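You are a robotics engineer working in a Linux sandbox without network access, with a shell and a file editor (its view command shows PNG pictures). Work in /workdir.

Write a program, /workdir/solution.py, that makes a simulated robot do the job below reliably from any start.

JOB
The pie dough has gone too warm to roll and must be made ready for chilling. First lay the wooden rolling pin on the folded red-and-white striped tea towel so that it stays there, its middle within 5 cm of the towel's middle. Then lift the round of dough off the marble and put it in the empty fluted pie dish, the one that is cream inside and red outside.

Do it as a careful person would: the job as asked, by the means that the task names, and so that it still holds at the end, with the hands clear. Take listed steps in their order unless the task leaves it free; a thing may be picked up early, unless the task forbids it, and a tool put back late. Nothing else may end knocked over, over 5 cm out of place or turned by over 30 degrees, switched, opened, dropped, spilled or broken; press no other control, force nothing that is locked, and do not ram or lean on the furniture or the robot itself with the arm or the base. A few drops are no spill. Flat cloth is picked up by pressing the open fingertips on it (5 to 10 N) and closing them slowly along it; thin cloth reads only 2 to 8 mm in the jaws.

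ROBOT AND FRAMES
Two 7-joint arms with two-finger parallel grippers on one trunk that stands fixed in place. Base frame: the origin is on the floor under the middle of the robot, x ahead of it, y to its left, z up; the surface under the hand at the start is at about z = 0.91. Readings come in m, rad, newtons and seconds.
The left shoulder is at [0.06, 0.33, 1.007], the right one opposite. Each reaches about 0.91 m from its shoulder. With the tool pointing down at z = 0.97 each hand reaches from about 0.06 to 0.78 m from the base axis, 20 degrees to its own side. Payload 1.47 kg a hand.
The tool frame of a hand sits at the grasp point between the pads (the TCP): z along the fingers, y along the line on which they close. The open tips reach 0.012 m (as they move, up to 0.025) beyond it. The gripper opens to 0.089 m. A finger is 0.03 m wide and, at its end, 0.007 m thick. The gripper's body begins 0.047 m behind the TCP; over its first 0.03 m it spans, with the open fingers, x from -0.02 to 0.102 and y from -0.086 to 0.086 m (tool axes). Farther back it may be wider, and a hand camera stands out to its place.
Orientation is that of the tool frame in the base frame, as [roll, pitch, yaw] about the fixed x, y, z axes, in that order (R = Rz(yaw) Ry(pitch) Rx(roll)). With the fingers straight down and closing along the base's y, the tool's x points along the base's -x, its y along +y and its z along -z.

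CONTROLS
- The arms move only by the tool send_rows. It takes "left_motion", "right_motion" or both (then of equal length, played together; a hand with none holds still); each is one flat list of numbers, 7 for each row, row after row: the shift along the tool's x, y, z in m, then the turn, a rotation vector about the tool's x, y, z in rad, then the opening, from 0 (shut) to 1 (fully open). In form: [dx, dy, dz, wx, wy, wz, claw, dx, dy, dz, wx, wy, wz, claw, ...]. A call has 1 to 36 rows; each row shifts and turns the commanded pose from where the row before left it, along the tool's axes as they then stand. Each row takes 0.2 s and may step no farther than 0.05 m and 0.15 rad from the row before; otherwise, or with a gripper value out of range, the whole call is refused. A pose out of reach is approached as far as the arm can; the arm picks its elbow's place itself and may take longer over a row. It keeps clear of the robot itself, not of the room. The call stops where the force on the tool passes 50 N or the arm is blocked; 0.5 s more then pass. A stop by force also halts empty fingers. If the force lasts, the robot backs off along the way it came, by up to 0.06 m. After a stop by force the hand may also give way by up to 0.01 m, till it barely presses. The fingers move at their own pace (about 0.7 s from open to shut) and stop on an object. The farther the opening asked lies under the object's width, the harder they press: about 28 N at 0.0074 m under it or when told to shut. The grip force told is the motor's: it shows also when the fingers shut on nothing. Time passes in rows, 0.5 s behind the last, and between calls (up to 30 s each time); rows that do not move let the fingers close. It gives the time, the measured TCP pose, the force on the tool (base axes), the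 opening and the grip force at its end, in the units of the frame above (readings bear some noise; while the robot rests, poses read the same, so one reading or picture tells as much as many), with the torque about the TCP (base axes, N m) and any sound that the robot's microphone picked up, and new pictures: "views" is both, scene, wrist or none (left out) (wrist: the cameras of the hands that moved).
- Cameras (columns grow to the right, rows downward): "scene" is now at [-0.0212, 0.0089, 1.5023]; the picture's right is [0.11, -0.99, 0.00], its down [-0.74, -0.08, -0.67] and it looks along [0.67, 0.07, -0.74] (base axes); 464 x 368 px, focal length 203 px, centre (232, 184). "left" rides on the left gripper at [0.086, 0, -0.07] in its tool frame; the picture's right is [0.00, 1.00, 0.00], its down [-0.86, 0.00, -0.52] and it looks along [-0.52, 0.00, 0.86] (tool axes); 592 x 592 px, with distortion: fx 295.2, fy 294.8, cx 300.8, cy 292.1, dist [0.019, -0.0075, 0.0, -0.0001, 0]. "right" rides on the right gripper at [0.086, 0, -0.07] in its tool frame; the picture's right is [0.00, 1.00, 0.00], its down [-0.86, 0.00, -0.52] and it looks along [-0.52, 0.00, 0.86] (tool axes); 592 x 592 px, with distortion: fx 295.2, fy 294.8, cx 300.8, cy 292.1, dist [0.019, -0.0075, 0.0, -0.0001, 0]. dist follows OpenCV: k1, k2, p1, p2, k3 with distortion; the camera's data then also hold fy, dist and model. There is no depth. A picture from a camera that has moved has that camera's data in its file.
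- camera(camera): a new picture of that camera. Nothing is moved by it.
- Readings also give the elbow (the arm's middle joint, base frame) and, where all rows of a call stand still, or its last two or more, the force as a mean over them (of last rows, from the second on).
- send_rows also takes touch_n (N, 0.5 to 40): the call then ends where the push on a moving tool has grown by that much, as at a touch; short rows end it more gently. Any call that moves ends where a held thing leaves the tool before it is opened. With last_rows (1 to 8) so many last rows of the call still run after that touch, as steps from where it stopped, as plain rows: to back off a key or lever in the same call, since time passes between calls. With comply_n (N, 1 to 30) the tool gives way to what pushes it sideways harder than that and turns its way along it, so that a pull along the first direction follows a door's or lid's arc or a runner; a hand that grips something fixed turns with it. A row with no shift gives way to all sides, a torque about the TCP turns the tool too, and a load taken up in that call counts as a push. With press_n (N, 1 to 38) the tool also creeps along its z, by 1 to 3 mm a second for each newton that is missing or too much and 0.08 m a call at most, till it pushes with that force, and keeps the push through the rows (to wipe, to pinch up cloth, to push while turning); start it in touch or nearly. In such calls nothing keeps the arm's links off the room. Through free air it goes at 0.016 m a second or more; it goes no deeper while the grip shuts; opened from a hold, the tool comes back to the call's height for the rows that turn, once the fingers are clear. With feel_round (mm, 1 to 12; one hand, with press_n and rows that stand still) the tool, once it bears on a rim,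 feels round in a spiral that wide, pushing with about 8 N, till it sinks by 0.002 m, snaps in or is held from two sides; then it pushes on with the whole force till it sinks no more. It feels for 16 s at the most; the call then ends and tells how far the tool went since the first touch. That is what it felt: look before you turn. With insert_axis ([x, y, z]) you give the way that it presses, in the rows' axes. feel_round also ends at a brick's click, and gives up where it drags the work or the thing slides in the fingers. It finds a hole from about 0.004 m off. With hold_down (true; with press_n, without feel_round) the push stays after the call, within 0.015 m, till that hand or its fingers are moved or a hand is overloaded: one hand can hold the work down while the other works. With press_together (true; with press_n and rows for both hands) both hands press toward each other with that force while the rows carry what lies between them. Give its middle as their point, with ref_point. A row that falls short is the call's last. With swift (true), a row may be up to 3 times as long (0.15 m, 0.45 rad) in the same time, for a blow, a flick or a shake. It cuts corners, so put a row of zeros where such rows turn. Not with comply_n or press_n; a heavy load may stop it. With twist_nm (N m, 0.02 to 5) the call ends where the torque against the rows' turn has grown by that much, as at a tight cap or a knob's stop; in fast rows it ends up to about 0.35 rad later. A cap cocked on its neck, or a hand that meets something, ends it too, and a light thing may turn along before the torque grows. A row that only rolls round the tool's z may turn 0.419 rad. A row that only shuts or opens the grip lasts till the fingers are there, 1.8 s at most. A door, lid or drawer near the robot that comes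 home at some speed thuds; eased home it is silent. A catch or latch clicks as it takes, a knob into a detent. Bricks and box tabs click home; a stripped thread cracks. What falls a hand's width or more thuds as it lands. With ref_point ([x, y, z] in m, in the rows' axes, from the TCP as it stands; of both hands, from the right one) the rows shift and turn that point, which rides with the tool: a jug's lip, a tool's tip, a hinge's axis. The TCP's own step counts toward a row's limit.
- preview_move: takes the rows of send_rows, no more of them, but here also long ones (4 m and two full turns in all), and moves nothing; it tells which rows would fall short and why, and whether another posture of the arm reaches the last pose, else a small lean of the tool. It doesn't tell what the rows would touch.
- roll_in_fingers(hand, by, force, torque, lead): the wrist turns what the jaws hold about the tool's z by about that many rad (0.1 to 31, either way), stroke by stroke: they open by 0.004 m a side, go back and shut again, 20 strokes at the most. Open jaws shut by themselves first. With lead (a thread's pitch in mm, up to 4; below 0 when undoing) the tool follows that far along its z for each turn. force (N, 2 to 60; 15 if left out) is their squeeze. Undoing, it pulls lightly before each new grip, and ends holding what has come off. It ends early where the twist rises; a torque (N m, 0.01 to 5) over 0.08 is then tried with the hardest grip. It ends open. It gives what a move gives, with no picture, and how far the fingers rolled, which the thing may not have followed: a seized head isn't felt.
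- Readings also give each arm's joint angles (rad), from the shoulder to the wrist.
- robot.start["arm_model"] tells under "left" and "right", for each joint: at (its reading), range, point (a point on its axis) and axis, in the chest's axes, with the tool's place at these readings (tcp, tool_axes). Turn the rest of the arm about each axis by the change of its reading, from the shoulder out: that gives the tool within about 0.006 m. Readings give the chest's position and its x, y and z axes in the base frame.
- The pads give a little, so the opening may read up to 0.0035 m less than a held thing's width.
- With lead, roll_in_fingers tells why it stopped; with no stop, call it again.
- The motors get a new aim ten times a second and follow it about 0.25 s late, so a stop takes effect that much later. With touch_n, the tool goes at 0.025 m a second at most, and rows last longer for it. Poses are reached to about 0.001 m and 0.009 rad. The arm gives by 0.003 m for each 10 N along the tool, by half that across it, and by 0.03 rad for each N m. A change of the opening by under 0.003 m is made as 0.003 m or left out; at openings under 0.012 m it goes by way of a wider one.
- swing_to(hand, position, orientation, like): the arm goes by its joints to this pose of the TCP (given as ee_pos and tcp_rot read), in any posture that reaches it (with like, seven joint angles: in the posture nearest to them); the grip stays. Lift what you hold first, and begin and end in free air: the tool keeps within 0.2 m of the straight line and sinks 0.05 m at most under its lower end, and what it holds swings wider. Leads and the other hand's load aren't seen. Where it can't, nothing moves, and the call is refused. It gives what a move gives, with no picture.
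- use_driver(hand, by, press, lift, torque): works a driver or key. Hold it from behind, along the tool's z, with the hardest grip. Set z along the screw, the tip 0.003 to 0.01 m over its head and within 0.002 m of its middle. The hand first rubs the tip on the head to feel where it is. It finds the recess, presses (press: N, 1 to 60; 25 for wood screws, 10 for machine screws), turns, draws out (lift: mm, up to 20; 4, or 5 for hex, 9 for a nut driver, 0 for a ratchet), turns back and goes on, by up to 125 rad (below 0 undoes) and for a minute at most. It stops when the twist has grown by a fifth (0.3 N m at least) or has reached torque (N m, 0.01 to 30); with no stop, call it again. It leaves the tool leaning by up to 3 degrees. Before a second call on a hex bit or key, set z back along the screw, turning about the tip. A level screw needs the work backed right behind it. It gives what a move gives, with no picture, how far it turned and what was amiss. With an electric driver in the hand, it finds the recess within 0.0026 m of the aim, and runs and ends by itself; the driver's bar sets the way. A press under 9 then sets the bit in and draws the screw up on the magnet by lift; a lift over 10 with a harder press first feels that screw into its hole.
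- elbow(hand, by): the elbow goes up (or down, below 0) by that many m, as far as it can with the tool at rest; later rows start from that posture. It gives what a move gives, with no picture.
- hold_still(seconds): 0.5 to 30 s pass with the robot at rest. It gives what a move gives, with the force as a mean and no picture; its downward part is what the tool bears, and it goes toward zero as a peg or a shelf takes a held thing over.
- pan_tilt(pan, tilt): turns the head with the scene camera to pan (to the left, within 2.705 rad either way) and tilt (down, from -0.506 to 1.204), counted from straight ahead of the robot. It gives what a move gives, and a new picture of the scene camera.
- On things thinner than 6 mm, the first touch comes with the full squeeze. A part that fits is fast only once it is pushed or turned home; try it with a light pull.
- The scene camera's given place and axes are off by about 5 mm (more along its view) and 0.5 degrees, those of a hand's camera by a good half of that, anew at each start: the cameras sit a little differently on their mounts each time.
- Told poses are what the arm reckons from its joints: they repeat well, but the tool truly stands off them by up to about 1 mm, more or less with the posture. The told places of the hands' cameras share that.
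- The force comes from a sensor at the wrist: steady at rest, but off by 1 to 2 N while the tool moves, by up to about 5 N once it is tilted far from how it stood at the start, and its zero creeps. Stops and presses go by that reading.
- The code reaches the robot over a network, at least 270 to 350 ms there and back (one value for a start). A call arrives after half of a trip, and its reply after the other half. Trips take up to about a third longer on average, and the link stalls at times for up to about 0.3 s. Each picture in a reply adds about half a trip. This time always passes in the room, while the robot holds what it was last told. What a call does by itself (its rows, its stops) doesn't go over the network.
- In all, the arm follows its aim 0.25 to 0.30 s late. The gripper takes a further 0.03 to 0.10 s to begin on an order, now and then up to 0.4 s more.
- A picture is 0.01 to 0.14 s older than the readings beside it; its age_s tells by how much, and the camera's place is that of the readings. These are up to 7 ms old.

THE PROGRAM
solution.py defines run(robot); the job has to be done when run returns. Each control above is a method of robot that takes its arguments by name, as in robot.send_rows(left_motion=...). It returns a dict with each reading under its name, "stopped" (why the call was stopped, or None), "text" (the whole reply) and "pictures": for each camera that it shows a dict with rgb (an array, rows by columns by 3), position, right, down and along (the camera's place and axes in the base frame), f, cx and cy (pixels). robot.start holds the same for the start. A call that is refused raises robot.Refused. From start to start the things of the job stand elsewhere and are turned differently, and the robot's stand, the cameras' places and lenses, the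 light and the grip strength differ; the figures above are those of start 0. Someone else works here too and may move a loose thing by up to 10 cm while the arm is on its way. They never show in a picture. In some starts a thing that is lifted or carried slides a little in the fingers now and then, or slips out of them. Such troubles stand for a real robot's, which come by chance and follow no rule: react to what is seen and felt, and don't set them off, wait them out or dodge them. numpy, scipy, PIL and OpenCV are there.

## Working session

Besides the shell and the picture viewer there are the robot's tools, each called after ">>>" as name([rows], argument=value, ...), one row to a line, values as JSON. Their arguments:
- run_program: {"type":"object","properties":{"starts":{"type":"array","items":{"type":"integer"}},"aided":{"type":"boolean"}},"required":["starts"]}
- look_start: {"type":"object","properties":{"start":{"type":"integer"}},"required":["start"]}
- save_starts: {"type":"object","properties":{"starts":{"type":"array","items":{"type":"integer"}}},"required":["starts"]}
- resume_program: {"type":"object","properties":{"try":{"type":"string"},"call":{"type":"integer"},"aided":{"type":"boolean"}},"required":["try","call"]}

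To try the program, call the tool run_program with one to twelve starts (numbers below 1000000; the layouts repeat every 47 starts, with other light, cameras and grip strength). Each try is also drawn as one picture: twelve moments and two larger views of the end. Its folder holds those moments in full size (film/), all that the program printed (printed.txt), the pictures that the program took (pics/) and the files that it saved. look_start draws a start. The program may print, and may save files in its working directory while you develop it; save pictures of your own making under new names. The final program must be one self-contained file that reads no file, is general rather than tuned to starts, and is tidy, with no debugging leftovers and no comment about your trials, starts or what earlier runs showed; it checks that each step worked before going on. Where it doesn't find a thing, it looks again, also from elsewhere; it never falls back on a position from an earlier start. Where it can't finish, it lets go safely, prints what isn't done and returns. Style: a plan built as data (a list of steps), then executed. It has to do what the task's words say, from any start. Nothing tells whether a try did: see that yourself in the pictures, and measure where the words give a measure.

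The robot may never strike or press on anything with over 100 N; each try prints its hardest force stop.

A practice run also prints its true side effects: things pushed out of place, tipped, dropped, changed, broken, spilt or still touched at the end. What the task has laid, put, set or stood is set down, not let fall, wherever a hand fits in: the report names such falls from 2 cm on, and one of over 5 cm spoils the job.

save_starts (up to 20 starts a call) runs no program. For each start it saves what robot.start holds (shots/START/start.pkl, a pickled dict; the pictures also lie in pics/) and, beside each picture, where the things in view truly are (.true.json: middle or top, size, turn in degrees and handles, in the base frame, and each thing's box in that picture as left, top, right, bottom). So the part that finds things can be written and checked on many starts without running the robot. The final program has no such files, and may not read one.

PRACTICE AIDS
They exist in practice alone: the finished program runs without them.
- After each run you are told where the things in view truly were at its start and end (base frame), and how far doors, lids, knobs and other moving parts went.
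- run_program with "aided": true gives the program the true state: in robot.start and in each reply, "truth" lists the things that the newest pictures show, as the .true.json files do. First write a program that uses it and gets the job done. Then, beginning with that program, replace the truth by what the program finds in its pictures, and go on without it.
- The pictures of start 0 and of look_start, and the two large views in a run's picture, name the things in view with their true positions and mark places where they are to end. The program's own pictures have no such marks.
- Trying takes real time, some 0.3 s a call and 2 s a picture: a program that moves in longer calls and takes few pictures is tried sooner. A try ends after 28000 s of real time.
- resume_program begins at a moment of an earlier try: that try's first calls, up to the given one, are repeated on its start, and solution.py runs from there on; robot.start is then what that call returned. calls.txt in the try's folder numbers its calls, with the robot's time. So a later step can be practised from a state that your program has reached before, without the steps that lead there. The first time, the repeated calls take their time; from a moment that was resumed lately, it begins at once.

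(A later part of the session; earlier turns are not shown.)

```bash
cd /workdir && cat src/a_head.py src/b_vision.py
```

```text
"""Lay the rolling pin on the tea towel, then put the round of dough in the pie dish.

The job is the list PLAN at the end of this file. Each goal in it has its steps and a
check; a step that goes wrong raises Setback, and the goal is begun again from a new look.
Lengths are in metres and angles in radians, in the robot's base frame.
"""
from collections import namedtuple
from contextlib import suppress
from itertools import product

import cv2
import numpy as np
from scipy.spatial.transform import Rotation

deg = np.radians
UP = np.array([0.0, 0.0, 1.0])
HANDS = ("left", "right")

# Sizes of the things.
COUNTER = 0.91
PIN_HALF, PIN_RADIUS, PIN_END_RADIUS = 0.25, 0.0205, 0.0155
TOWEL_SIDE, TOWEL_TOP = 0.16, COUNTER + 0.017
DOUGH_RADIUS, DOUGH_TOP = 0.06, COUNTER + 0.018
DISH_RADIUS, DISH_FLOOR, DISH_RIM = 0.123, COUNTER + 0.008, COUNTER + 0.045

# Sizes of the robot.
JAWS = 0.0888
WRIST_BEHIND, WRIST_ASIDE, WRIST_REACH = 0.247, 0.076, 0.638
CAMERA_IN_TOOL = np.array([0.086, 0.0, -0.07])
CAMERA_PITCH = deg(31)

# How the job is done.
ATTEMPTS = 6
PARKED = np.array([0.3, 0.55, 1.25])
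CLEAR_HEIGHT = COUNTER + 0.17
PIN_PITCH = deg(49)  # leaning so far, the gripper's body just rests on the pin and stops it from tipping
PIN_CARRY, PIN_CARRY_HIGH, PIN_CARRY_RISE = COUNTER + 0.068, COUNTER + 0.11, deg(2)
PINCH_HEIGHT, PINCH_GAP = COUNTER + 0.022, 0.004
DOUGH_CARRY, RELEASE_HEIGHT = COUNTER + 0.135, DISH_FLOOR + 0.041

# The map of the counter: rows run along x, columns along y.
CELL = 0.004
MAP_X, MAP_Y = np.meshgrid(np.arange(0.15, 1.25, CELL), np.arange(-0.8, 0.8, CELL), indexing="ij")
MAP_CORNER = np.array([MAP_X[0, 0], MAP_Y[0, 0]])


class Setback(Exception):
    """A step did not work out."""


class Refusal(Setback):
    """The robot would not begin a move."""


class Slip(Setback):
    """A move ended because the fingers lost hold of something."""


# ---------------------------------------------------------------- geometry

def wrap(angle):
    return (angle + np.pi) % (2 * np.pi) - np.pi


def heading(azimuth, rise=0.0):
    return np.array([np.cos(azimuth) * np.cos(rise), np.sin(azimuth) * np.cos(rise), np.sin(rise)])


def bearing(vector):
    return np.arctan2(vector[1], vector[0])


def at_height(point, z):
    return np.array([point[0], point[1], z])


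def apart(a, b):
    """Distance between two places, seen from above."""
    return float(np.hypot(a[0] - b[0], a[1] - b[1]))


def off_segment(points, start, end):
    """Distance of points (..., 3) from a straight stretch, seen from above."""
    offsets, stretch = (points - start)[..., :2], (end - start)[:2]
    share = np.clip(offsets @ stretch / max(stretch @ stretch, 1e-9), 0, 1)
    return np.linalg.norm(offsets - share[..., None] * stretch, axis=-1)


def tool_axes(azimuth, pitch=0.0):
    """Hand with its camera toward `azimuth` and its fingers leaning that way by `pitch`."""
    x, z = heading(azimuth, pitch), heading(azimuth, pitch - np.pi / 2)
    return np.column_stack([x, np.cross(z, x), z])


def tip_length(opening):
    """How far the fingertips stand beyond the TCP; they swing on links as the jaws move."""
    return np.sqrt(0.055 ** 2 - (opening / 2 - 0.009) ** 2) - 0.030


def tip_depth(opening, pitch):
    """How far the lowest corner of the fingertips lies under the TCP."""
    return tip_length(opening) * np.cos(pitch) + 0.015 * abs(np.sin(pitch))


class Arm:
    """Kinematics of one arm."""

    def __init__(self, start, hand):
        model, chest = start["arm_model"][hand], np.array(start["chest position"])
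        self.readings, self.ranges = np.array(model["at"]), np.array(model["range"])
        self.points, self.tcp = np.array(model["point"]) + chest, np.array(model["tcp"]) + chest
        self.axes = np.array(model["axis"]) / np.linalg.norm(model["axis"], axis=1)[:, None]
        self.tool = np.array(model["tool_axes"]).T
        self.shoulder = self.points[0]

    def forward(self, angles):
        """TCP, tool axes, and each joint's place and axis."""
        turns = Rotation.from_rotvec(self.axes * (np.asarray(angles) - self.readings)[:, None]).as_matrix()
        turned, shifted, points, axes = np.eye(3), np.zeros(3), [], []
        for turn, point, axis in zip(turns, self.points, self.axes):
            points.append(turned @ point + shifted)
            axes.append(turned @ axis)
            shifted = shifted + turned @ (point - turn @ point)
            turned = turned @ turn
        return turned @ self.tcp + shifted, turned @ self.tool, np.array(points), np.array(axes)

    def posture(self, position, axes):
        """Joint angles for a pose, with the elbow up and the last joint near its middle."""
        sense, azimuth = self.axes[0, 2], self.bearing(position)
        angles = np.array([sense * azimuth, 0.4, 0, 1.3, 0, 1.4, sense * wrap(azimuth - bearing(axes[:, 0]))])
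        for _ in range(120):
            tcp, tool, points, joint_axes = self.forward(angles)
            error = np.r_[position - tcp, 0.3 * Rotation.from_matrix(axes @ tool.T).as_rotvec()]
            if np.linalg.norm(error) < 1e-3:
                return angles
            jacobian = np.r_[np.cross(joint_axes, tcp - points).T, 0.3 * joint_axes.T]
            jacobian[:, 2] = 0
            step = jacobian.T @ np.linalg.solve(jacobian @ jacobian.T + 1e-4 * np.eye(6), error)
            angles = np.clip(angles + step * min(1, 0.3 / np.abs(step).max()), *self.ranges.T)
            angles[3] = max(angles[3], 0.42)
        return None

    def reaches(self, position, fingers):
        """Whether TCP places (..., 3) can be had with the fingers pointing along `fingers`."""
        back = position - WRIST_BEHIND * fingers - self.shoulder
        along = np.sum(back * fingers, axis=-1)
        across = np.sqrt(np.maximum(np.sum(back * back, axis=-1) - along ** 2, 0))
        return np.hypot(along, across - WRIST_ASIDE) < WRIST_REACH

    def nearest(self, position, axes):
        """That place, drawn toward the shoulder as far as it must be to come within reach."""
        places = position - np.arange(0, 0.6, 0.004)[:, None] * heading(self.bearing(position))
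        return places[np.argmax(self.reaches(places, axes[:, 2]))]

    def bearing(self, position):
        return bearing(position - self.shoulder)

# ---------------------------------------------------------------- seeing

def disc(radius):
    size = 2 * int(round(radius)) + 1
    return cv2.getStructuringElement(cv2.MORPH_ELLIPSE, (size, size))


def ring(radius, width):
    return disc(radius) > np.pad(disc(radius - width), width)


def morph(mask, operation, radius):
    return cv2.morphologyEx(mask.astype(np.uint8), operation, disc(radius)) > 0


def grown(mask, radius):
    return morph(mask, cv2.MORPH_DILATE, radius)


def closed(mask, radius):
    return morph(mask, cv2.MORPH_CLOSE, radius)


def opened(mask, radius):
    return morph(mask, cv2.MORPH_OPEN, radius)


def main_part(mask, core):
    """The connected part of a mask that has the most cells in `core`."""
    labels = cv2.connectedComponents(mask.astype(np.uint8))[1]
    return labels == np.argmax(np.bincount(labels[mask & core]))


def within(point, radius):
    return np.hypot(MAP_X - point[0], MAP_Y - point[1]) < radius


def spread(cells):
    """Middle and direction of the long axis of some cells of the map."""
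    points = np.c_[MAP_X[cells], MAP_Y[cells]]
    axes = np.linalg.eigh(np.cov(points.T))[1][:, ::-1]
    low, high = np.percentile(points @ axes, [0.5, 99.5], axis=0)
    return axes @ (low + high) / 2, bearing(axes[:, 0])


class View:
    """A picture, with its pixels sorted by their colour against that of the marble."""

    def __init__(self, picture, tint=None, gripper=()):
        self.position = np.array(picture["position"], float)
        self.axes = np.array([picture["right"], picture["down"], picture["along"]], float)
        self.focal = np.array([picture["f"], picture.get("fy", picture["f"])])
        self.centre = np.array([picture["cx"], picture["cy"]])
        self.radial = np.array(picture.get("dist", np.zeros(5)))[:2]
        self.lookups = {}

        rgb = cv2.GaussianBlur(np.asarray(picture["rgb"], np.float32), (0, 0), 0.8) + 6
        redness, yellowness = np.log(rgb[..., 0] / rgb[..., 1]), np.log(rgb[..., 1] / rgb[..., 2])
        light = rgb.max(axis=2)
        parts = np.zeros(light.shape, np.uint8)
        for number, corners in reversed(list(enumerate(gripper, 1))):
            cv2.fillConvexPoly(parts, cv2.convexHull(self.pixels(corners).astype(np.int32)), number)
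        self.hidden, body = parts > 0, parts == 1

        sample = self.on_map(~self.hidden & (light < 245), COUNTER)[::3, ::3]
        colours = np.column_stack([self.on_map(layer, COUNTER)[::3, ::3][sample]
                                   for layer in (redness, yellowness, light)])
        self.tint, level = self.marble_colour(colours, tint)
        red = redness - self.tint[0]
        yellow = self.yellow = yellowness - self.tint[1]

        self.dim, self.dark = light < 0.5 * level, (light < 0.42 * level) & ~self.hidden
        lit = (light > np.where(self.hidden, 0.4, 0.22) * level) & ~body
        self.red = lit & (red > 0.2) & (yellow < 0.45 * red)
        self.wood = lit & ~self.red & (red > 0.095) & (yellow > 0.08) & (red > 0.58 * yellow)
        self.cream = lit & (yellow > 0.05) & (red < 0.58 * yellow + 0.015) & (red > -0.02) & ~self.wood
        self.doughy = self.cream & (yellow > 0.145) & (yellow < 0.4) & (rgb[..., 2] < 240)
        self.glare = self.cream & (light > 240)  # so bright, wood and dough look alike
        self.marble = lit & (np.abs(red) < 0.06) & (np.abs(yellow) < 0.05) & ~self.hidden
        self.blue = lit & (yellow < -0.15)
        self.strange = ~(self.marble | self.wood | self.hidden)

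    @staticmethod
    def marble_colour(colours, tint):
        """The commonest tint (the one next to `tint`, if that is known) and its brightness."""
        if len(colours) < 50:
            return (np.zeros(2) if tint is None else tint), 140.0
        colours = colours[colours[:, 2] > 0.45 * np.percentile(colours[:, 2], 90)]
        if tint is None:
            tint = np.percentile(colours[:, :2], 35, axis=0)
        for _ in range(5):
            near = np.hypot(*(colours[:, :2] - tint).T) < 0.04
            if near.mean() < 0.1:
                return tint, float(np.median(colours[:, 2]))
            tint = colours[near, :2].mean(axis=0)
        return tint, float(np.median(colours[near, 2]))

    def bulge(self, plane):
        square = np.minimum(np.sum(plane * plane, axis=-1, keepdims=True), 4)
        return 1 + self.radial[0] * square + self.radial[1] * square ** 2

    def pixels(self, points):
        local = (points - self.position) @ self.axes.T
        plane = local[..., :2] / np.maximum(local[..., 2:], 1e-4)
        return np.clip(plane * self.bulge(plane) * self.focal + self.centre, -1e4, 1e4)

    def rays(self, pixels):
        plane = seen = (pixels - self.centre) / self.focal
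        for _ in range(3):
            plane = seen / self.bulge(plane)
        rays = np.c_[plane, np.ones(len(plane))] @ self.axes
        return rays / np.linalg.norm(rays, axis=1)[:, None]

    def on_map(self, layer, height):
        """A layer of the picture, laid on the map as if all of it were at that height."""
        if height not in self.lookups:
            cells = np.stack([MAP_X, MAP_Y, np.full_like(MAP_X, height)], axis=-1)
            self.lookups[height] = self.pixels(cells).astype(np.float32)
        laid = cv2.remap(layer.astype(np.float32), self.lookups[height], None, cv2.INTER_LINEAR)
        return laid > 0.5 if layer.dtype == bool else laid


def gripper_parts(position, axes, opening):
    """Boxes, by their corners, round what a hand's camera sees of its gripper: the body, then the fingers."""
    half, tip = opening / 2, tip_length(opening)
    boxes = [((-0.03, 0.022), (-0.1, 0.1), (-0.06, -0.042))]
    for side in (-1, 1):
        boxes.append(((-0.016, 0.015), (side * (half - 0.002), side * (half + 0.009)), (tip - 0.045, tip + 0.001)))
        boxes.append(((-0.016, 0.016), (side * (half - 0.002), side * (half + 0.04)), (-0.06, tip - 0.036)))
    return [position + np.array(list(product(*box))) @ axes.T for box in boxes]


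def turned_grid(azimuth, radius):
    """For a square of cells, how far each is from the middle along `azimuth` and across it."""
    count = int(radius / CELL) + 2
    x, y = np.mgrid[-count:count + 1, -count:count + 1] * CELL
    return abs(x * np.cos(azimuth) + y * np.sin(azimuth)), abs(y * np.cos(azimuth) - x * np.sin(azimuth))


def share(layer, shape):
    """For each cell of the map, the mean of a layer under a shape centred there."""
    kernel = shape.astype(np.float32)
    return cv2.filter2D(layer.astype(np.float32), -1, kernel / kernel.sum(), borderType=cv2.BORDER_CONSTANT)


def best_place(scores, near):
    """The highest score and its place, around `near` or else anywhere that a hand might get to."""
    allowed = within((0.06, 0.33), 1.02) | within((0.06, -0.33), 1.02) if near is None else within(near, 0.16)
    scores = np.where(allowed, scores, -1)
    peak = np.unravel_index(np.argmax(scores), scores.shape)
    best = (scores > scores[peak] - 0.01) & within((MAP_X[peak], MAP_Y[peak]), 0.06)
    return float(scores[peak]), np.array([MAP_X[best].mean(), MAP_Y[best].mean()])


def find_towel(view, near=None, least=0.25):
    """Middle of the red-striped square of the towel's size, of which the share `least` must be in sight."""
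    red, wood, marble, strange = (view.on_map(layer, TOWEL_TOP)
                                  for layer in (view.red, view.wood, view.marble, view.strange))
    if near is None:
        gloom = opened(closed(view.on_map(view.dim, TOWEL_TOP), 1), 0.04 / CELL)
        red, wood = red & ~gloom, wood & ~gloom
    cloth = closed(red, 0.012 / CELL) | closed(red, 0.04 / CELL) & grown(wood, 1)
    evidence = cloth.astype(np.float32) - (marble & ~cloth)
    fits = []
    for azimuth in deg(np.arange(0, 90, 6)):
        extent = np.maximum(*turned_grid(azimuth, TOWEL_SIDE))
        square, border = extent < TOWEL_SIDE / 2, abs(extent - TOWEL_SIDE / 2 - 0.025) < 0.012
        fits.append(best_place(share(evidence, square) - share(strange | cloth, border), near))
    score, middle = max(fits, key=lambda fit: fit[0])
    return at_height(middle, TOWEL_TOP) if score > least else None


def find_dish(view, near=None, least=0.45):
    """Middle of the cream-coloured round as wide as the dish's rim."""
    dough = grown(opened(view.on_map(view.doughy, DISH_RIM), 1), 2)
    inside = view.on_map(view.cream, DISH_RIM) & ~dough
    outside = view.on_map(view.marble | view.red | view.blue, DISH_RIM) & ~dough
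    evidence = inside.astype(np.float32) - (outside & ~closed(inside, 0.03 / CELL))
    beyond = share(inside | dough, ring((DISH_RADIUS + 0.028) / CELL, 4))
    score, middle = best_place(share(evidence, disc(DISH_RADIUS / CELL)) - beyond / 2, near)
    return at_height(middle, DISH_FLOOR) if score > least else None


Dough = namedtuple("Dough", "middle azimuth")


def find_dough(view, dish=None, near=None):
    """The patch of dough colour that lies on its own, under the pin or in the dish."""
    height = DOUGH_TOP - 0.006
    doughy, pale, wood, marble = (view.on_map(layer, height)
                                  for layer in (view.doughy, view.cream, view.wood, view.marble))
    in_dish = np.zeros_like(pale) if dish is None else dish_shadow(view, dish, height)
    bare = in_dish & (view.on_map(view.yellow, height) < 0.155)
    pale = opened(closed(pale & ~bare, 1), 2)
    covered = closed(pale, 0.05 / CELL) & grown(wood, 2)
    evidence = np.select([pale & doughy, pale | covered, marble | bare], [1, 0.4, -0.4])
    crowd = share(pale & ~in_dish, ring(0.12 / CELL, 6))
    score, middle = best_place(share(evidence, disc(0.042 / CELL)) - 3 * crowd, near)
    core = pale & within(middle, 0.06)
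    if score < 0.3 or doughy[core].sum() <= 0.3 * core.sum():
        return None
    middle, azimuth = spread(main_part(closed(pale | covered, 3) & within(middle, 0.15), core))
    return Dough(at_height(middle, DOUGH_TOP), azimuth)


def dish_shadow(view, dish, height):
    """The cells at that height that the dish covers in this view."""
    scale = (view.position[2] - height) / (view.position[2] - DISH_RIM)
    return within(view.position + (dish - view.position) * scale, (DISH_RADIUS + 0.012) * scale)


class Pin(namedtuple("Pin", "middle azimuth rise")):
    """The rolling pin; its axis points toward `azimuth` and climbs by `rise`."""

    @property
    def axis(self):
        return heading(self.azimuth, self.rise)

    def toward(self, azimuth):
        """The same pin, counted from the end that makes it point about that way."""
        if np.cos(azimuth - self.azimuth) >= 0:
            return self
        return Pin(self.middle, wrap(self.azimuth + np.pi), -self.rise)

    def slid(self, by):
        return self._replace(middle=self.middle + by * self.axis)

    def spine(self):
        """Points along the axis from end to end."""
        return self.middle + np.linspace(-PIN_HALF, PIN_HALF, 21)[:, None] * self.axis

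    def rested(self, dough, towel):
        """The pin as it must lie on what is under it: level, or tipped with one end on the counter."""
        lying = [(COUNTER + PIN_RADIUS, 0.0)]
        for middle, radius, flat, top in ((dough and dough.middle, DOUGH_RADIUS, 0.03, DOUGH_TOP - 0.005),
                                          (towel, TOWEL_SIDE * 0.55, TOWEL_SIDE * 0.55, TOWEL_TOP)):
            if middle is not None and off_segment(middle, *self.spine()[[0, -1]]) < radius:
                along = (middle - self.middle) @ heading(self.azimuth)
                edge = max(abs(along) - flat, 0)
                slope = (top + pin_radius(edge) - COUNTER - PIN_END_RADIUS) / (edge + PIN_HALF) if edge else 0
                lying.append((top + pin_radius(edge) - slope * edge, np.sign(along) * slope))
        height, rise = max(lying)
        return Pin(at_height(self.middle, height), self.azimuth, rise)

    def passing(self, origin, rays):
        """How far along the axis rays from `origin` pass it, and how far to its left."""
        offset, slant = origin - self.middle, rays @ self.axis
        along = (offset @ self.axis - slant * (rays @ offset)) / (1 - slant ** 2)
        left = np.cross(self.axis, rays)
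        return along, left @ offset / np.linalg.norm(left, axis=1)


def pin_radius(along):
    return PIN_RADIUS - (PIN_RADIUS - PIN_END_RADIUS) * (along / PIN_HALF) ** 2


def find_pin(view, near=None):
    """Rough place of the wooden bar of the pin's length."""
    height = COUNTER + 0.03
    wood, glare, marble, strange = (view.on_map(layer, height)
                                    for layer in (view.wood & ~view.dark, view.glare, view.marble, view.strange))
    evidence = wood + 0.5 * glare - 0.5 * (marble | strange & ~glare)
    fits = []
    for azimuth in deg(np.arange(0, 180, 4)):
        along, across = turned_grid(azimuth, PIN_HALF)
        bar, flanks = (along < PIN_HALF) & (across < 0.014), (along < PIN_HALF) & (abs(across - 0.07) < 0.01)
        fits.append((*best_place(share(evidence, bar) - share(wood | strange, flanks) / 2, near), azimuth))
    score, middle, azimuth = max(fits, key=lambda fit: fit[0])
    return Pin(at_height(middle, height), azimuth, 0.0) if score > 0.3 else None


def fit_pin(view, pin, dough, towel):
    """Fit the pin to the outline of the wood near it; None where the two do not agree."""
    wood = closed(opened(view.wood | view.glare & grown(view.wood, 20), 2), 2)
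    contours = cv2.findContours(wood.astype(np.uint8), cv2.RETR_EXTERNAL, cv2.CHAIN_APPROX_NONE)[0]
    if not contours:
        return None
    pixels = np.concatenate(contours)[:, 0]
    pieces = np.repeat(np.arange(len(contours)), [len(contour) for contour in contours])
    cut = grown(view.hidden, 8)
    cut[:3] = cut[-3:] = cut[:, :3] = cut[:, -3:] = True
    rays, free = view.rays(pixels), ~cut[pixels[:, 1], pixels[:, 0]]
    for slack in (0.02, 0.012, 0.006, 0.003):
        pin = pin.rested(dough, towel)
        along, left = pin.passing(view.position, rays)
        error = left - np.sign(left) * pin_radius(along)
        sides = free & (np.abs(along) < 0.9 * PIN_HALF) & (np.abs(error) < slack)
        sides &= np.bincount(pieces, weights=sides)[pieces] >= 50
        if min(np.sum(sides & (left > 0)), np.sum(sides & (left < 0))) < 60:
            return None
        turn, shift = np.polyfit(along[sides], error[sides], 1)
        in_line = np.flatnonzero(np.isin(pieces, pieces[sides]) & (np.abs(error) < 0.02) & (np.abs(along) < 1.6 * PIN_HALF))
        slides = []
        for sign in (-1, 1):
            end = in_line[np.argmax(sign * along[in_line])]
            if free[end]:
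                slides.append(along[end] - sign * (PIN_HALF + 0.01 * abs(rays[end] @ pin.axis)))
        if not slides or np.ptp(slides) > 0.05:
            return None
        pin = Pin(pin.slid(np.mean(slides)).middle + shift * heading(pin.azimuth + np.pi / 2), pin.azimuth + turn, 0)
    return pin.rested(dough, towel)


def find_clutter(view, pin, towel, dish):
    """Map of how far each cell is from the things that a low-held pin could knock: coloured ones, and the hob."""
    height = DISH_RIM - 0.01
    coloured = (view.blue | view.cream | view.red) & ~grown(view.wood | view.hidden, 2)
    coloured = closed(opened(view.on_map(coloured, height), 1), 0.012 / CELL)
    gloomy = view.on_map(view.dim & ~grown(view.wood | view.red | view.hidden, 3), height)
    gloomy = opened(closed(gloomy, 0.024 / CELL), 0.028 / CELL)
    things = opened(coloured & ~within(towel, 0.14) & ~within(pin.middle, 0.15), 0.012 / CELL)
    things |= gloomy & ~within(towel, 0.1)
    if dish is not None:
        things |= within(dish, DISH_RADIUS)
    return cv2.distanceTransform((~things).astype(np.uint8), cv2.DIST_L2, 5) * CELL
```

```bash
cd /workdir && cat src/c_rig.py src/d_plan.py
```

```text
# ---------------------------------------------------------------- the robot

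class Rig:
    """The robot with its newest readings, moved by poses in the base frame."""

    def __init__(self, robot):
        self.robot, self.readings = robot, dict(robot.start)
        self.arms = {hand: Arm(robot.start, hand) for hand in HANDS}
        self.claws = dict.fromkeys(HANDS, 1.0)
        self.tints = {}

    def call(self, control, **arguments):
        try:
            reply = getattr(self.robot, control)(**arguments)
        except self.robot.Refused as refusal:
            raise Refusal(f"{control} was refused: {refusal}") from None
        self.readings.update(reply)
        return reply

    def pose(self, hand):
        turn = Rotation.from_euler("xyz", self.readings[hand + "_tcp_rot"])
        return np.array(self.readings[hand + "_ee_pos"]), turn.as_matrix()

    def opening(self, hand):
        return self.readings[hand + "_gripper_width"]

    def squeeze(self, hand):
        return self.readings[hand + "_grasp_force"]

    def look(self, camera):
        picture = self.call("camera", camera=camera)["pictures"][camera]
        gripper = gripper_parts(*self.pose(camera), self.opening(camera)) if camera in HANDS else ()
        view = View(picture, self.tints.get(camera), gripper)
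        self.tints.setdefault(camera, view.tint)
        return view

    def swing(self, hand, position, axes):
        """Go through free air by the joints; by way of a pose halfway, if the robot finds no way at once."""
        try:
            self.swing_at_once(hand, position, axes)
        except Refusal:
            start, start_axes = self.pose(hand)
            halfway = at_height((start + position) / 2, max(start[2], position[2]))
            halfway_axes = Rotation.from_matrix([start_axes, axes]).mean().as_matrix()
            self.swing_at_once(hand, self.arms[hand].nearest(halfway, halfway_axes), halfway_axes)
            self.swing_at_once(hand, position, axes)

    def swing_at_once(self, hand, position, axes):
        posture = self.arms[hand].posture(position, axes)
        if posture is None:
            raise Setback(f"the {hand} arm has no posture for {position.round(2)}")
        reply = self.call("swing_to", hand=hand, position=position.tolist(), like=posture.tolist(),
                          orientation=Rotation.from_matrix(axes).as_euler("xyz").tolist())
        if reply["stopped"]:
            raise Setback(reply["stopped"])

    def send(self, hand, rows, **options):
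        """Play rows; tells whether they ended at the touch asked for. Other stops are setbacks."""
        for first in range(0, len(rows), 36):
            batch = np.array(rows[first:first + 36], float)
            stopped = self.call("send_rows", **{hand + "_motion": batch.ravel().tolist()}, **options)["stopped"]
            self.claws[hand] = batch[-1, 6]
            if stopped and "touch_n" in options and "as much as was asked" in stopped:
                return True
            if stopped:
                raise Slip(stopped) if "left the tool" in stopped else Setback(stopped)
        return False

    def move(self, hand, way, step=0.04, **options):
        """Go straight from pose to pose along `way`, by `step` a row; tells whether it touched."""
        (position, axes), rows = self.pose(hand), []
        for goal, goal_axes in way:
            turn = Rotation.from_matrix(axes.T @ goal_axes).as_rotvec()
            count = int(max(np.linalg.norm(goal - position) / step, np.linalg.norm(turn) / 0.13)) + 1
            for _ in range(count):
                rows.append([*axes.T @ (goal - position) / count, *turn / count, self.claws[hand]])
                axes = axes @ Rotation.from_rotvec(turn / count).as_matrix()
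            position = goal
        touched = self.send(hand, rows, **options)
        if not touched and np.linalg.norm(self.pose(hand)[0] - position) > 0.015:
            raise Setback(f"the {hand} hand fell short of {position.round(2)}")
        return touched

    def grip(self, hand, claws, **options):
        """Take the jaws through these openings, one a row."""
        self.send(hand, [[0] * 6 + [claw] for claw in np.clip(claws, 0, 1)], **options)

    def open(self, hand, rows):
        self.grip(hand, np.linspace(self.opening(hand) / JAWS, 1, rows + 1)[1:])

    def withdraw(self, hand):
        """Take the hand up and a little back, clear of everything on the counter."""
        (position, axes), arm = self.pose(hand), self.arms[hand]
        if position[2] < CLEAR_HEIGHT - 0.01:
            back = position - 0.03 * axes[:, 2] + 0.03 * UP
            high = at_height(back, max(back[2], CLEAR_HEIGHT))
            self.move(hand, [(arm.nearest(place, axes), axes) for place in (back, high)], step=0.03)

    def park(self, hand):
        side = 1 if hand == "left" else -1
        position = PARKED * [1, side, 1]
        axes = tool_axes(side * deg(10))
        if np.linalg.norm(self.pose(hand)[0] - position) > 0.02 or not np.allclose(self.pose(hand)[1], axes, atol=0.2):
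            self.withdraw(hand)
            self.swing(hand, position, axes)

    def look_from_head(self, pan=0.0):
        """A view of the counter with both arms out of the way."""
        for hand in HANDS:
            self.park(hand)
        self.call("pan_tilt", pan=pan, tilt=0.75)
        return self.look("scene")

    def look_from_above(self, hand, target, height, azimuth=None):
        """A view of `target` by the hand's camera, from as nearly overhead as the arm reaches."""
        self.park("left" if hand == "right" else "right")
        arm = self.arms[hand]
        azimuth = arm.bearing(target) if azimuth is None else azimuth
        for back in np.arange(0, 0.6, 0.02):
            camera = target + height * UP - back * heading(arm.bearing(target))
            ahead = (target - camera) @ heading(azimuth)
            axes = tool_axes(azimuth, CAMERA_PITCH + np.arctan2(ahead, height) + deg(2))
            position = camera - axes @ CAMERA_IN_TOOL
            if arm.reaches(position, axes[:, 2]):
                self.withdraw(hand)
                self.swing(hand, position, axes)
                return self.look(hand)
        raise Setback(f"the {hand} camera cannot be brought near {target.round(2)}")

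    def nearer_hand(self, place):
        return min(HANDS, key=lambda hand: apart(place, self.arms[hand].shoulder))


# ---------------------------------------------------------------- choosing how to hold and lay things

def pin_grip(pin, lead):
    """The pose that holds the pin with its middle `lead` ahead of the pads, the tips just off what it lies on."""
    axes = tool_axes(pin.azimuth, PIN_PITCH + pin.rise)
    above = tip_depth(2 * PIN_RADIUS, PIN_PITCH) - PIN_RADIUS + 0.002
    return pin.slid(-lead).middle - axes[:, 2] * above / np.cos(PIN_PITCH), axes


def can_hold_pin(arm, pin, lead, spare=0.0):
    """Whether the arm reaches the pin as it lies and lifted, even if it lay farther by `spare`."""
    position, axes = pin_grip(pin, lead)
    position = position + spare * heading(arm.bearing(position))
    return (abs(wrap(pin.azimuth - arm.bearing(position))) < deg(115)
            and arm.reaches(np.array([position, position + 0.04 * UP]), axes[:, 2]).all())


def crowding(job, pin):
    """How much too near a pin comes to the other things."""
    cells = np.clip(np.round((pin.spine()[:, :2] - MAP_CORNER) / CELL).astype(int), 0, np.array(MAP_X.shape) - 1)
    return max(0.0, 0.06 - job.clutter[cells[:, 0], cells[:, 1]].min())


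def pin_places(job, arm, start_azimuth):
    """Ways for the pin to lie on the towel, as (cost, pin), the best first; it must leave the dough free."""
    places, outward = [], arm.bearing(job.towel)
    for azimuth, short in product(start_azimuth + deg(np.arange(-135, 136, 5)), (0, 0.01, 0.02, 0.027, 0.034)):
        if abs(wrap(azimuth - outward)) < deg(90):
            pin = Pin(at_height(job.towel - short * heading(outward), TOWEL_TOP + PIN_RADIUS), azimuth, 0.0)
            cost = 5 * (short / 0.02) ** 2 + 3 * abs(azimuth - start_azimuth) + 400 * crowding(job, pin)
            cost += sum(200 * max(0, 0.35 - abs(np.sin(azimuth - blocked))) for blocked in job.blocked)
            if job.dough is not None:
                cost += 400 * max(0, 0.13 - off_segment(pin.spine(), job.dough.middle, job.dough.middle).min())
            if job.dough is not None and job.dish is not None:
                cost += 200 * max(0, 0.1 - off_segment(pin.spine(), job.dough.middle, job.dish).min())
            places.append((cost, pin))
    return sorted(places, key=lambda place: place[0])


def pin_grips(job, hands):
    """Ways to hold the pin that also reach the towel, as (cost, hand, pin pointing away from the wrist, lead)."""
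    for hand, turn in product(hands, (0, np.pi)):
        arm, pin = job.rig.arms[hand], job.pin.toward(job.pin.azimuth + turn)
        leads = [lead for lead in (0.03, 0.05, 0.07, 0.09, 0.11) if can_hold_pin(arm, pin, lead, 0.005)]
        places = pin_places(job, arm, pin.azimuth) if leads else []
        for lead in leads:
            cost = next((cost for cost, place in places if can_hold_pin(arm, place, lead, 0.015)), None)
            if cost is not None:
                yield cost + 150 * lead + 5 * abs(wrap(pin.azimuth - arm.bearing(pin.middle))), hand, pin, lead


def pin_way(job, place):
    """Poses that carry the pin to just over `place`: low, unless there are things in the way."""
    def pins(haste, height):
        return [Pin(at_height(job.pin.middle + part * (place.middle - job.pin.middle), height),
                    job.pin.azimuth + min(1, haste * part) * wrap(place.azimuth - job.pin.azimuth), PIN_CARRY_RISE)
                for part in np.linspace(0, 1, 7)]

    haste = min((1.0, 1.5, 2.0), key=lambda haste: sum(crowding(job, pin) for pin in pins(haste, PIN_CARRY)))
    way = pins(haste, PIN_CARRY)
    if max(crowding(job, pin) for pin in way[2:]) > 0.05:
        way = pins(haste, PIN_CARRY_HIGH) + way[-1:]
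    return [(job.arm.nearest(position, axes), axes) for position, axes in (pin_grip(pin, job.lead) for pin in way)]


def least_pitch(arm, place, azimuth):
    """The most upright hand that reaches a place and just above it; None if none does."""
    for pitch in deg(np.arange(0, 47, 2)):
        if arm.reaches(np.array([place, place + 0.04 * UP]), heading(azimuth, pitch - np.pi / 2)).all():
            return pitch
    return None


def dough_grips(job, hand):
    """Ways for a hand to pinch the dough, as (cost, azimuth, pitch).

    Best is upright and across its narrow side; at the dish's rim the jaws must close along the rim, not on it.
    """
    arm, middle = job.rig.arms[hand], at_height(job.dough.middle, PINCH_HEIGHT)
    at_rim = abs(apart(middle, job.dish) - DISH_RADIUS) < 0.08
    for azimuth in arm.bearing(middle) + deg(np.arange(-100, 101, 5)):
        pitch = least_pitch(arm, middle, azimuth)
        if pitch is not None:
            cost = 2 * pitch + 0.3 * np.sin(azimuth - job.dough.azimuth) ** 2
            fingers = middle + np.outer([-0.07, 0.07], heading(azimuth + np.pi / 2))
            cost += 20 * max(0, 0.045 - off_segment(job.pin.spine(), *fingers).min())
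            cost += 5 * at_rim * np.sin(azimuth - bearing(middle - job.dish)) ** 2
            yield cost, azimuth, pitch


def dough_places(job, hand, start_azimuth):
    """Ways for a hand to hold the dough down in the dish, as (cost, position, azimuth, pitch)."""
    arm = job.rig.arms[hand]
    for short in (0.0, 0.01, 0.02, 0.03):
        position = at_height(job.dish - short * heading(arm.bearing(job.dish)), RELEASE_HEIGHT)
        for azimuth in arm.bearing(job.dish) + deg(np.arange(-100, 101, 10)):
            pitch = least_pitch(arm, position, azimuth)
            if pitch is not None:
                cost = 0.7 * pitch + 0.1 * abs(wrap(azimuth - start_azimuth)) + 130 * short ** 2
                yield cost, position, azimuth, pitch


def cheapest(choices, what):
    choice = min(choices, key=lambda entry: entry[0], default=None)
    if choice is None:
        raise Setback(f"{what} is out of reach")
    return choice


def choose_dough_hand(job):
    choices = []
    for hand in HANDS:
        grip = min(dough_grips(job, hand), default=None)
        if grip is not None:
            choices += [(grip[0] + place[0], hand) for place in dough_places(job, hand, grip[1])]
    return cheapest(choices, "the dough or the dish")[1]
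```

```bash
cd /workdir && cat src/e_steps.py; cat dev/hook.py; cat dev/build.sh
```

```text
# ---------------------------------------------------------------- looking round

class Job:
    """Where the things were last seen, and how the working hand deals with them."""

    def __init__(self, robot):
        self.rig = Rig(robot)
        self.pin = self.towel = self.dough = self.dish = self.clutter = None
        self.hand = self.lead = self.pitch = self.place = self.taken_from = None
        self.blocked = []  # directions in which the pin would not go down on the towel

    @property
    def arm(self):
        return self.rig.arms[self.hand]


# Where to look from: the head with its pan, or a hand over a spot of the counter.
LOOKOUTS = [("head", 0.0), ("right", (0.7, -0.2)), ("left", (0.55, 0.3)), ("head", 0.45),
            ("left", (0.8, 0.1)), ("head", -0.45), ("right", (0.45, -0.2))]


def survey(job, needed, first):
    """Find the things that are needed afresh, trying the lookouts in turn from the one numbered `first`."""
    found = dict.fromkeys(("towel", "dish", "dough", "pin"))
    for camera, where in LOOKOUTS[first:] + LOOKOUTS[:first]:
        if camera == "head":
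            view = job.rig.look_from_head(where)
        else:
            view = job.rig.look_from_above(camera, at_height(where, COUNTER), 0.42)
        dish = find_dish(view) if found["dish"] is None else found["dish"]
        sights = {"towel": find_towel(view), "dish": dish, "dough": find_dough(view, dish), "pin": find_pin(view)}
        found = {thing: sights[thing] if place is None else place for thing, place in found.items()}
        missing = [thing for thing in needed if found[thing] is None]
        if not missing:
            for thing, place in found.items():
                if thing in needed or getattr(job, thing) is None:
                    setattr(job, thing, place)
            return
    raise Setback("cannot find the " + " or the ".join(missing))


def seen(thing, name):
    if thing is None:
        raise Setback(f"the {name} is not where it was")
    return thing


# ---------------------------------------------------------------- steps for the pin

def look_at_pin(job, hand):
    """Measure the pin from above, with the camera square to it so that no finger hides it."""
    outward = job.rig.arms[hand].bearing(job.pin.middle)
    view = job.rig.look_from_above(hand, job.pin.middle, 0.4, outward + wrap(4 * (job.pin.azimuth - outward)) / 4)
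    job.dough = find_dough(view, job.dish, job.pin.middle) or job.dough
    job.pin = seen(fit_pin(view, seen(find_pin(view, job.pin.middle), "pin"), job.dough, job.towel), "pin")
    return view


def size_up_towel(job):
    """Measure the towel from above, and see what stands round it."""
    views = job.rig.look_from_head(), job.rig.look_from_above(job.rig.nearer_hand(job.towel), job.towel, 0.35)
    job.towel = seen(find_towel(views[1], job.towel, least=0.4), "towel")
    job.clutter = np.minimum(*(find_clutter(view, job.pin, job.towel, job.dish) for view in views))


def size_up_pin(job):
    """Choose the hand, measure the pin with that hand's camera, and choose the grip."""
    job.hand = cheapest(pin_grips(job, HANDS), "the pin or the towel")[1]
    look_at_pin(job, job.hand)
    _, _, job.pin, job.lead = cheapest(pin_grips(job, [job.hand]), "the pin or the towel")


def reach_for_pin(job):
    """Look again from close by, and lower the open fingers round the pin till the gripper rests on it."""
    rig, hand = job.rig, job.hand
    position, axes = pin_grip(job.pin, job.lead)
    rig.move(hand, [(job.arm.nearest(position + 0.1 * UP, axes), axes)])
    pin = seen(fit_pin(rig.look(hand), job.pin, job.dough, job.towel), "pin")
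    slide = (job.pin.middle - pin.middle) @ pin.axis
    if abs(slide) > 0.05:
        raise Setback("the pin is not where it was")
    job.pin = pin.slid(slide)  # lengthwise, the look from above was the better one
    position, axes = pin_grip(job.pin, job.lead)
    rig.move(hand, [(position + 0.04 * UP, axes)], step=0.03)
    rig.move(hand, [(position - 0.003 * UP, axes)], step=0.003, touch_n=4)
    if rig.pose(hand)[0][2] > position[2] + 0.012:
        raise Setback("the hand met something over the pin")


def check_pin_is_held(job):
    if not 0.033 < job.rig.opening(job.hand) < 0.046:
        raise Setback("the pin is not in the fingers")


def lift_pin(job):
    job.rig.grip(job.hand, [0.7, 0.55, 0.45, 0.0, 0.0])
    check_pin_is_held(job)
    job.taken_from = job.rig.pose(job.hand)
    job.pin = Pin(at_height(job.pin.middle, PIN_CARRY), job.pin.azimuth, PIN_CARRY_RISE)
    job.rig.move(job.hand, [pin_grip(job.pin, job.lead)], step=0.008)
    check_pin_is_held(job)


def carry_pin(job):
    """Bring the pin over the towel, and follow the towel if it is seen elsewhere from there."""
    for _ in range(4):
        places = pin_places(job, job.arm, job.pin.azimuth)
        job.place = cheapest((entry for entry in places if can_hold_pin(job.arm, entry[1], job.lead)), "the towel")[1]
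        job.rig.move(job.hand, pin_way(job, job.place), step=0.025)
        job.pin = job.place
        check_pin_is_held(job)
        towel = seen(find_towel(job.rig.look(job.hand), job.towel, least=0.2), "towel")
        if apart(towel, job.towel) < 0.022:
            return
        job.towel = towel


def set_pin_down(job):
    position, axes = pin_grip(job.place, job.lead)
    job.rig.move(job.hand, [(position + 0.018 * UP, axes), (position - 0.008 * UP, axes)], step=0.003, touch_n=6)
    if job.rig.pose(job.hand)[0][2] > position[2] + 0.015:
        job.blocked.append(job.place.azimuth)
        raise Setback("the pin met something over the towel")
    job.rig.open(job.hand, rows=8)
    job.taken_from = None
    job.rig.withdraw(job.hand)


def pin_is_laid(job):
    if apart(job.pin.middle, job.towel) > 0.12:
        return False
    view = look_at_pin(job, job.rig.nearer_hand(job.pin.middle))
    job.towel = seen(find_towel(view, job.towel, least=0.4), "towel")
    return apart(job.pin.middle, job.towel) < 0.043


# ---------------------------------------------------------------- steps for the dough

def size_up_dish(job):
    view = job.rig.look_from_above(job.rig.nearer_hand(job.dish), job.dish, 0.35)
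    job.dish = seen(find_dish(view, job.dish), "dish")


def size_up_dough(job):
    job.hand = choose_dough_hand(job)
    view = job.rig.look_from_above(job.hand, job.dough.middle, 0.3)
    job.dough = seen(find_dough(view, job.dish, job.dough.middle), "dough")


def reach_for_dough(job):
    """Look again from close by, and bring the open fingertips down on the dough."""
    rig, hand = job.rig, job.hand
    _, azimuth, job.pitch = cheapest(dough_grips(job, hand), "the dough")
    axes = tool_axes(azimuth, job.pitch)
    rig.move(hand, [(job.arm.nearest(job.dough.middle + 0.1 * UP, axes), axes)])
    view = rig.look(hand)
    if_flat = seen(find_dough(view, job.dish, job.dough.middle), "dough").middle
    if_raised = if_flat + 0.25 * (view.position - if_flat)
    if off_segment(job.dough.middle, if_flat, if_raised) > 0.015:
        raise Setback("the dough is not where it was")
    tips = at_height(job.dough.middle, DOUGH_TOP - 0.008 + 0.015 * np.sin(job.pitch))
    position = tips - tip_length(JAWS) * axes[:, 2]
    rig.move(hand, [(position + 0.07 * UP, axes), (position, axes)], step=0.005, touch_n=8)


def check_dough_is_held(job):
    if job.rig.squeeze(job.hand) < 2:
        raise Setback("the dough is not in the fingers")


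def pinch_dough(job):
    """Press the open tips on the dough and close them slowly along it, going on if they slip off something.

    The jaws make a small change by way of a wider opening. So the last bit is one long step,
    and they are given time to settle in the yielding dough while it still lies on the counter.
    """
    rig, hand = job.rig, job.hand
    for _ in range(5):
        start = max(rig.opening(hand), 0.017)
        closing = np.linspace(start, 0.017, 2 + int((start - 0.017) / 0.0044))
        with suppress(Slip):
            rig.grip(hand, np.r_[[start] * 6, closing, 0.017, PINCH_GAP] / JAWS, press_n=7.5)
            break
    rig.call("hold_still", seconds=2)
    check_dough_is_held(job)
    job.taken_from = rig.pose(hand)


def lift_dough(job):
    """Peel the dough off slowly, and see that it holds while it is still just over where it lay."""
    position, axes = job.rig.pose(job.hand)
    job.rig.move(job.hand, [(job.arm.nearest(position + 0.05 * UP, axes), axes)], step=0.007)
    check_dough_is_held(job)


def dough_way(job, azimuth):
    """Poses that take the hanging dough from where the hand is to over its place in the dish."""
    position, axes = job.rig.pose(job.hand)
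    _, job.place, goal_azimuth, goal_pitch = cheapest(dough_places(job, job.hand, azimuth), "the dish")
    way = []
    for share in (0.2, 0.6, 1.0):
        axes = tool_axes(azimuth + share * wrap(goal_azimuth - azimuth), job.pitch + share * (goal_pitch - job.pitch))
        way.append((at_height(position + share * (job.place - position), DOUGH_CARRY), axes))
    job.pitch = goal_pitch
    return [(job.arm.nearest(position, axes), axes) for position, axes in way]


def carry_dough(job):
    """Bring the dough over the dish, and follow the dish if it is seen elsewhere from there."""
    rig, hand = job.rig, job.hand
    for _ in range(4):
        rig.move(hand, dough_way(job, bearing(rig.pose(hand)[1][:, 0])))
        check_dough_is_held(job)
        dish = seen(find_dish(rig.look(hand), job.dish, least=0.1), "dish")
        if apart(dish, job.dish) < 0.015:
            return
        job.dish = dish


def set_dough_down(job):
    rig, hand = job.rig, job.hand
    axes = rig.pose(hand)[1]
    rig.move(hand, [(job.arm.nearest(job.place + rise * UP, axes), axes) for rise in (0.03, 0)], step=0.02)
    rig.open(hand, rows=5)
    job.dough, job.taken_from = job.dough._replace(middle=job.place), None
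    rig.withdraw(hand)


def dough_is_in_dish(job):
    if apart(job.dough.middle, job.dish) > 0.15:
        return False
    view = job.rig.look_from_above(job.rig.nearer_hand(job.dish), job.dish, 0.3)
    job.dish = seen(find_dish(view, job.dish), "dish")
    job.dough = seen(find_dough(view, job.dish, job.dish), "dough")
    return apart(job.dough.middle, job.dish) < 0.05


def let_go(job):
    """After a setback: put back what is still held, open the hand and take it clear."""
    rig, hand, taken_from = job.rig, job.hand, job.taken_from
    job.taken_from = None
    if hand is None:
        return
    if taken_from and rig.squeeze(hand) > 2 and rig.opening(hand) > 0.005:
        (position, axes), (source, source_axes) = rig.pose(hand), taken_from
        height = max(position[2], source[2] + 0.04)
        with suppress(Setback):
            rig.move(hand, [(at_height(position, height), axes), (at_height(source, height), source_axes)], step=0.025)
        position, axes = rig.pose(hand)
        with suppress(Setback):
            rig.move(hand, [(at_height(position, source[2] + 0.002), axes)], step=0.004, touch_n=6)
    if rig.opening(hand) < JAWS - 0.003:
        rig.open(hand, rows=5)
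    rig.withdraw(hand)


# ---------------------------------------------------------------- the plan

Goal = namedtuple("Goal", "words things steps is_met")

PIN_STEPS = [size_up_towel, size_up_pin, reach_for_pin, lift_pin, carry_pin, set_pin_down]
DOUGH_STEPS = [size_up_dish, size_up_dough, reach_for_dough, pinch_dough, lift_dough, carry_dough, set_dough_down]

PLAN = [
    Goal("lay the rolling pin on the tea towel", ("pin", "towel"), PIN_STEPS, pin_is_laid),
    Goal("put the dough in the pie dish", ("dough", "dish"), DOUGH_STEPS, dough_is_in_dish),
    Goal("make sure that the pin has stayed on the towel", ("pin", "towel"), PIN_STEPS, pin_is_laid),
]


def pursue(job, goal):
    """Take a goal's steps until a look shows that it is met; tells whether it is."""
    for attempt in range(ATTEMPTS):
        try:
            survey(job, goal.things, first=attempt // 2)
            if goal.is_met(job):
                return True
            for step in goal.steps:
                step(job)
            if goal.is_met(job):
                return True
            raise Setback("it does not lie as it should")
        except Setback as setback:
            print(f"Setback while trying to {goal.words}: {setback}.")
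            with suppress(Setback):
                let_go(job)
    return False


def run(robot):
    job = Job(robot)
    undone = list(PLAN)
    while undone and pursue(job, undone[0]):
        undone.pop(0)
    for hand in HANDS:
        with suppress(Setback):
            job.rig.park(hand)
    print("Not done: " + "; ".join(goal.words for goal in undone) + "." if undone else "Done.")


# ======== development hook (not part of the final program) ========
import json as _json, time as _time
import builtins as _b
_OUT = []
def print(*a):
    s = ' '.join(map(str, a)); _OUT.append(s)
    if s.startswith(('Setback', 'Not done', 'Done')): _b.print(s[:160])
_T = {}; _LOG = []; _N = [0]; _HELP = [False]
_NAMES = {"pin": "rolling pin", "towel": "folded tea towel", "dough": "pie dough", "dish": "pie dish"}
def _note(rep):
    tr = rep.get("truth")
    if tr:
        if isinstance(tr, dict): tr = tr.get("things", tr)
        for t in tr:
            if t["name"] in _NAMES.values(): _T[t["name"]] = dict(t, at=rep.get("time"))
_call = Rig.call
_STEP = [""]
def _logged(self, control, **a):
    rep = _call(self, control, **a); _N[0] += 1; _note(rep)
    r = self.readings
    h = a.get("hand") or next((x for x in HANDS if x + "_motion" in a), None) or (control == "hold_still" and min(HANDS, key=lambda x: r[x + "_ee_pos"][2]))
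    _LOG.append({"call": _N[0], "control": control, "step": _STEP[0], "pics": list(rep.get("pictures") or []), "truth": dict(_T),
                 "hands": {x: [r[x + "_ee_pos"], r[x + "_tcp_rot"], r[x + "_gripper_width"], r[x + "_joint angles"], r[x + "_elbow"], r[x + "_grasp_force"], r[x + "_ft_force"]] for x in HANDS}})
    if h:
        print("   %2d t%5.1f %s %s p%s F%s w%.4f g%.1f e%.2f q%s %s" % (_N[0], r["time"], control[:5], h[0], np.round(r[h + "_ee_pos"], 3), np.round(r[h + "_ft_force"], 1), r[h + "_gripper_width"], r[h + "_grasp_force"], r[h + "_elbow"][2], np.round(r[h + "_joint angles"], 1), (rep["stopped"] or "")[:90]))
    return rep
Rig.call = _logged
def _state(job):
    out = []
    for k, name in _NAMES.items():
        e = getattr(job, k); t = _T.get(name)
        if e is None: out.append(k + " None"); continue
        m = getattr(e, "middle", e)
        s = k + " " + (str(np.round(1000 * (m - t["centre"])).astype(int)[:3 if k == "pin" else 2]) if t else str(m.round(3)))
        if k == "pin":
            s += " az%.1f r%.1f" % (np.degrees(e.azimuth), np.degrees(e.rise))
            if t: s += " (%.0f z%s)" % (t["yaw"], t["foot_top_z"])
        if k == "dough" and t: s += " az%.0f (%s top %.3f)" % (np.degrees(e.azimuth), t["centre"], t["top_z"])
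        out.append(s)
    return " | ".join(out) + (" | pitch %.0f" % np.degrees(job.pitch) if job.pitch is not None else " | lead %s" % job.lead)
def _wrap(f):
    def g(job, *a, **k):
        t = _time.process_time(); _STEP[0] = f.__name__
        try:
            r = f(job, *a, **k); return r
        finally:
            print("%s@%d [%.1fs] %s" % (f.__name__, _N[0], _time.process_time() - t, _state(job)))
    return g
def _helped(f, key, make):
    def g(view, *a, **k):
        e = f(view, *a, **k); t = _T.get(_NAMES[key])
        if not t or not _HELP[0]: return e
        v = view[-1] if isinstance(view, list) else view
        tol = 0.05 if v.position[2] > 1.49 and v.position[0] < 0.1 else 0.025 if f.__name__ == "find_pin" else 0.012
        err = None if e is None else getattr(e, "middle", e) - t["centre"]
        if err is None or np.hypot(*err[:2]) > tol or (f.__name__ == "fit_pin" and abs(err[2]) > 0.007):
            print("      HELP", f.__name__, _N[0], None if err is None else np.round(1000 * err))
            e = make(t)
            if f.__name__ == "fit_pin": e = e.toward(a[0].azimuth)
        return e
    return g
def _tp(t): return Pin(np.array(t["centre"]), deg(t["yaw"]), 0.0).toward(1.57)._replace(rise=deg(4) if 0.937 < t["centre"][2] < 0.945 else 0.0)
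find_towel = _helped(find_towel, "towel", lambda t: at_height(t["centre"], TOWEL_TOP))
find_dish = _helped(find_dish, "dish", lambda t: at_height(t["centre"], DISH_FLOOR))
find_dough = _helped(find_dough, "dough", lambda t: Dough(at_height(t["centre"], DOUGH_TOP), deg(90)))
find_pin = _helped(find_pin, "pin", _tp)
fit_pin = _helped(fit_pin, "pin", _tp)
survey = _wrap(survey)
PLAN = [g._replace(steps=[_wrap(s) for s in g.steps], is_met=_wrap(g.is_met)) for g in PLAN]
ATTEMPTS = 4
_run = run
def run(robot):
    _T.clear(); _LOG.clear(); _N[0] = 0; _note(robot.start)
    try:
        _run(robot)
    finally:
        open("debug.txt", "w").write("\n".join(_OUT) + "\n"); _OUT.clear()
        _json.dump(_LOG, open("log.json", "w"), default=lambda o: np.asarray(o).tolist())
#!/bin/bash
cd /workdir
if [ "$1" = final ]; then cat src/[a-e]_*.py > solution.py; else cat src/[a-e]_*.py dev/hook.py $1 > solution.py; fi
python3 -m py_compile solution.py && rm -rf __pycache__ && wc -l solution.py
```

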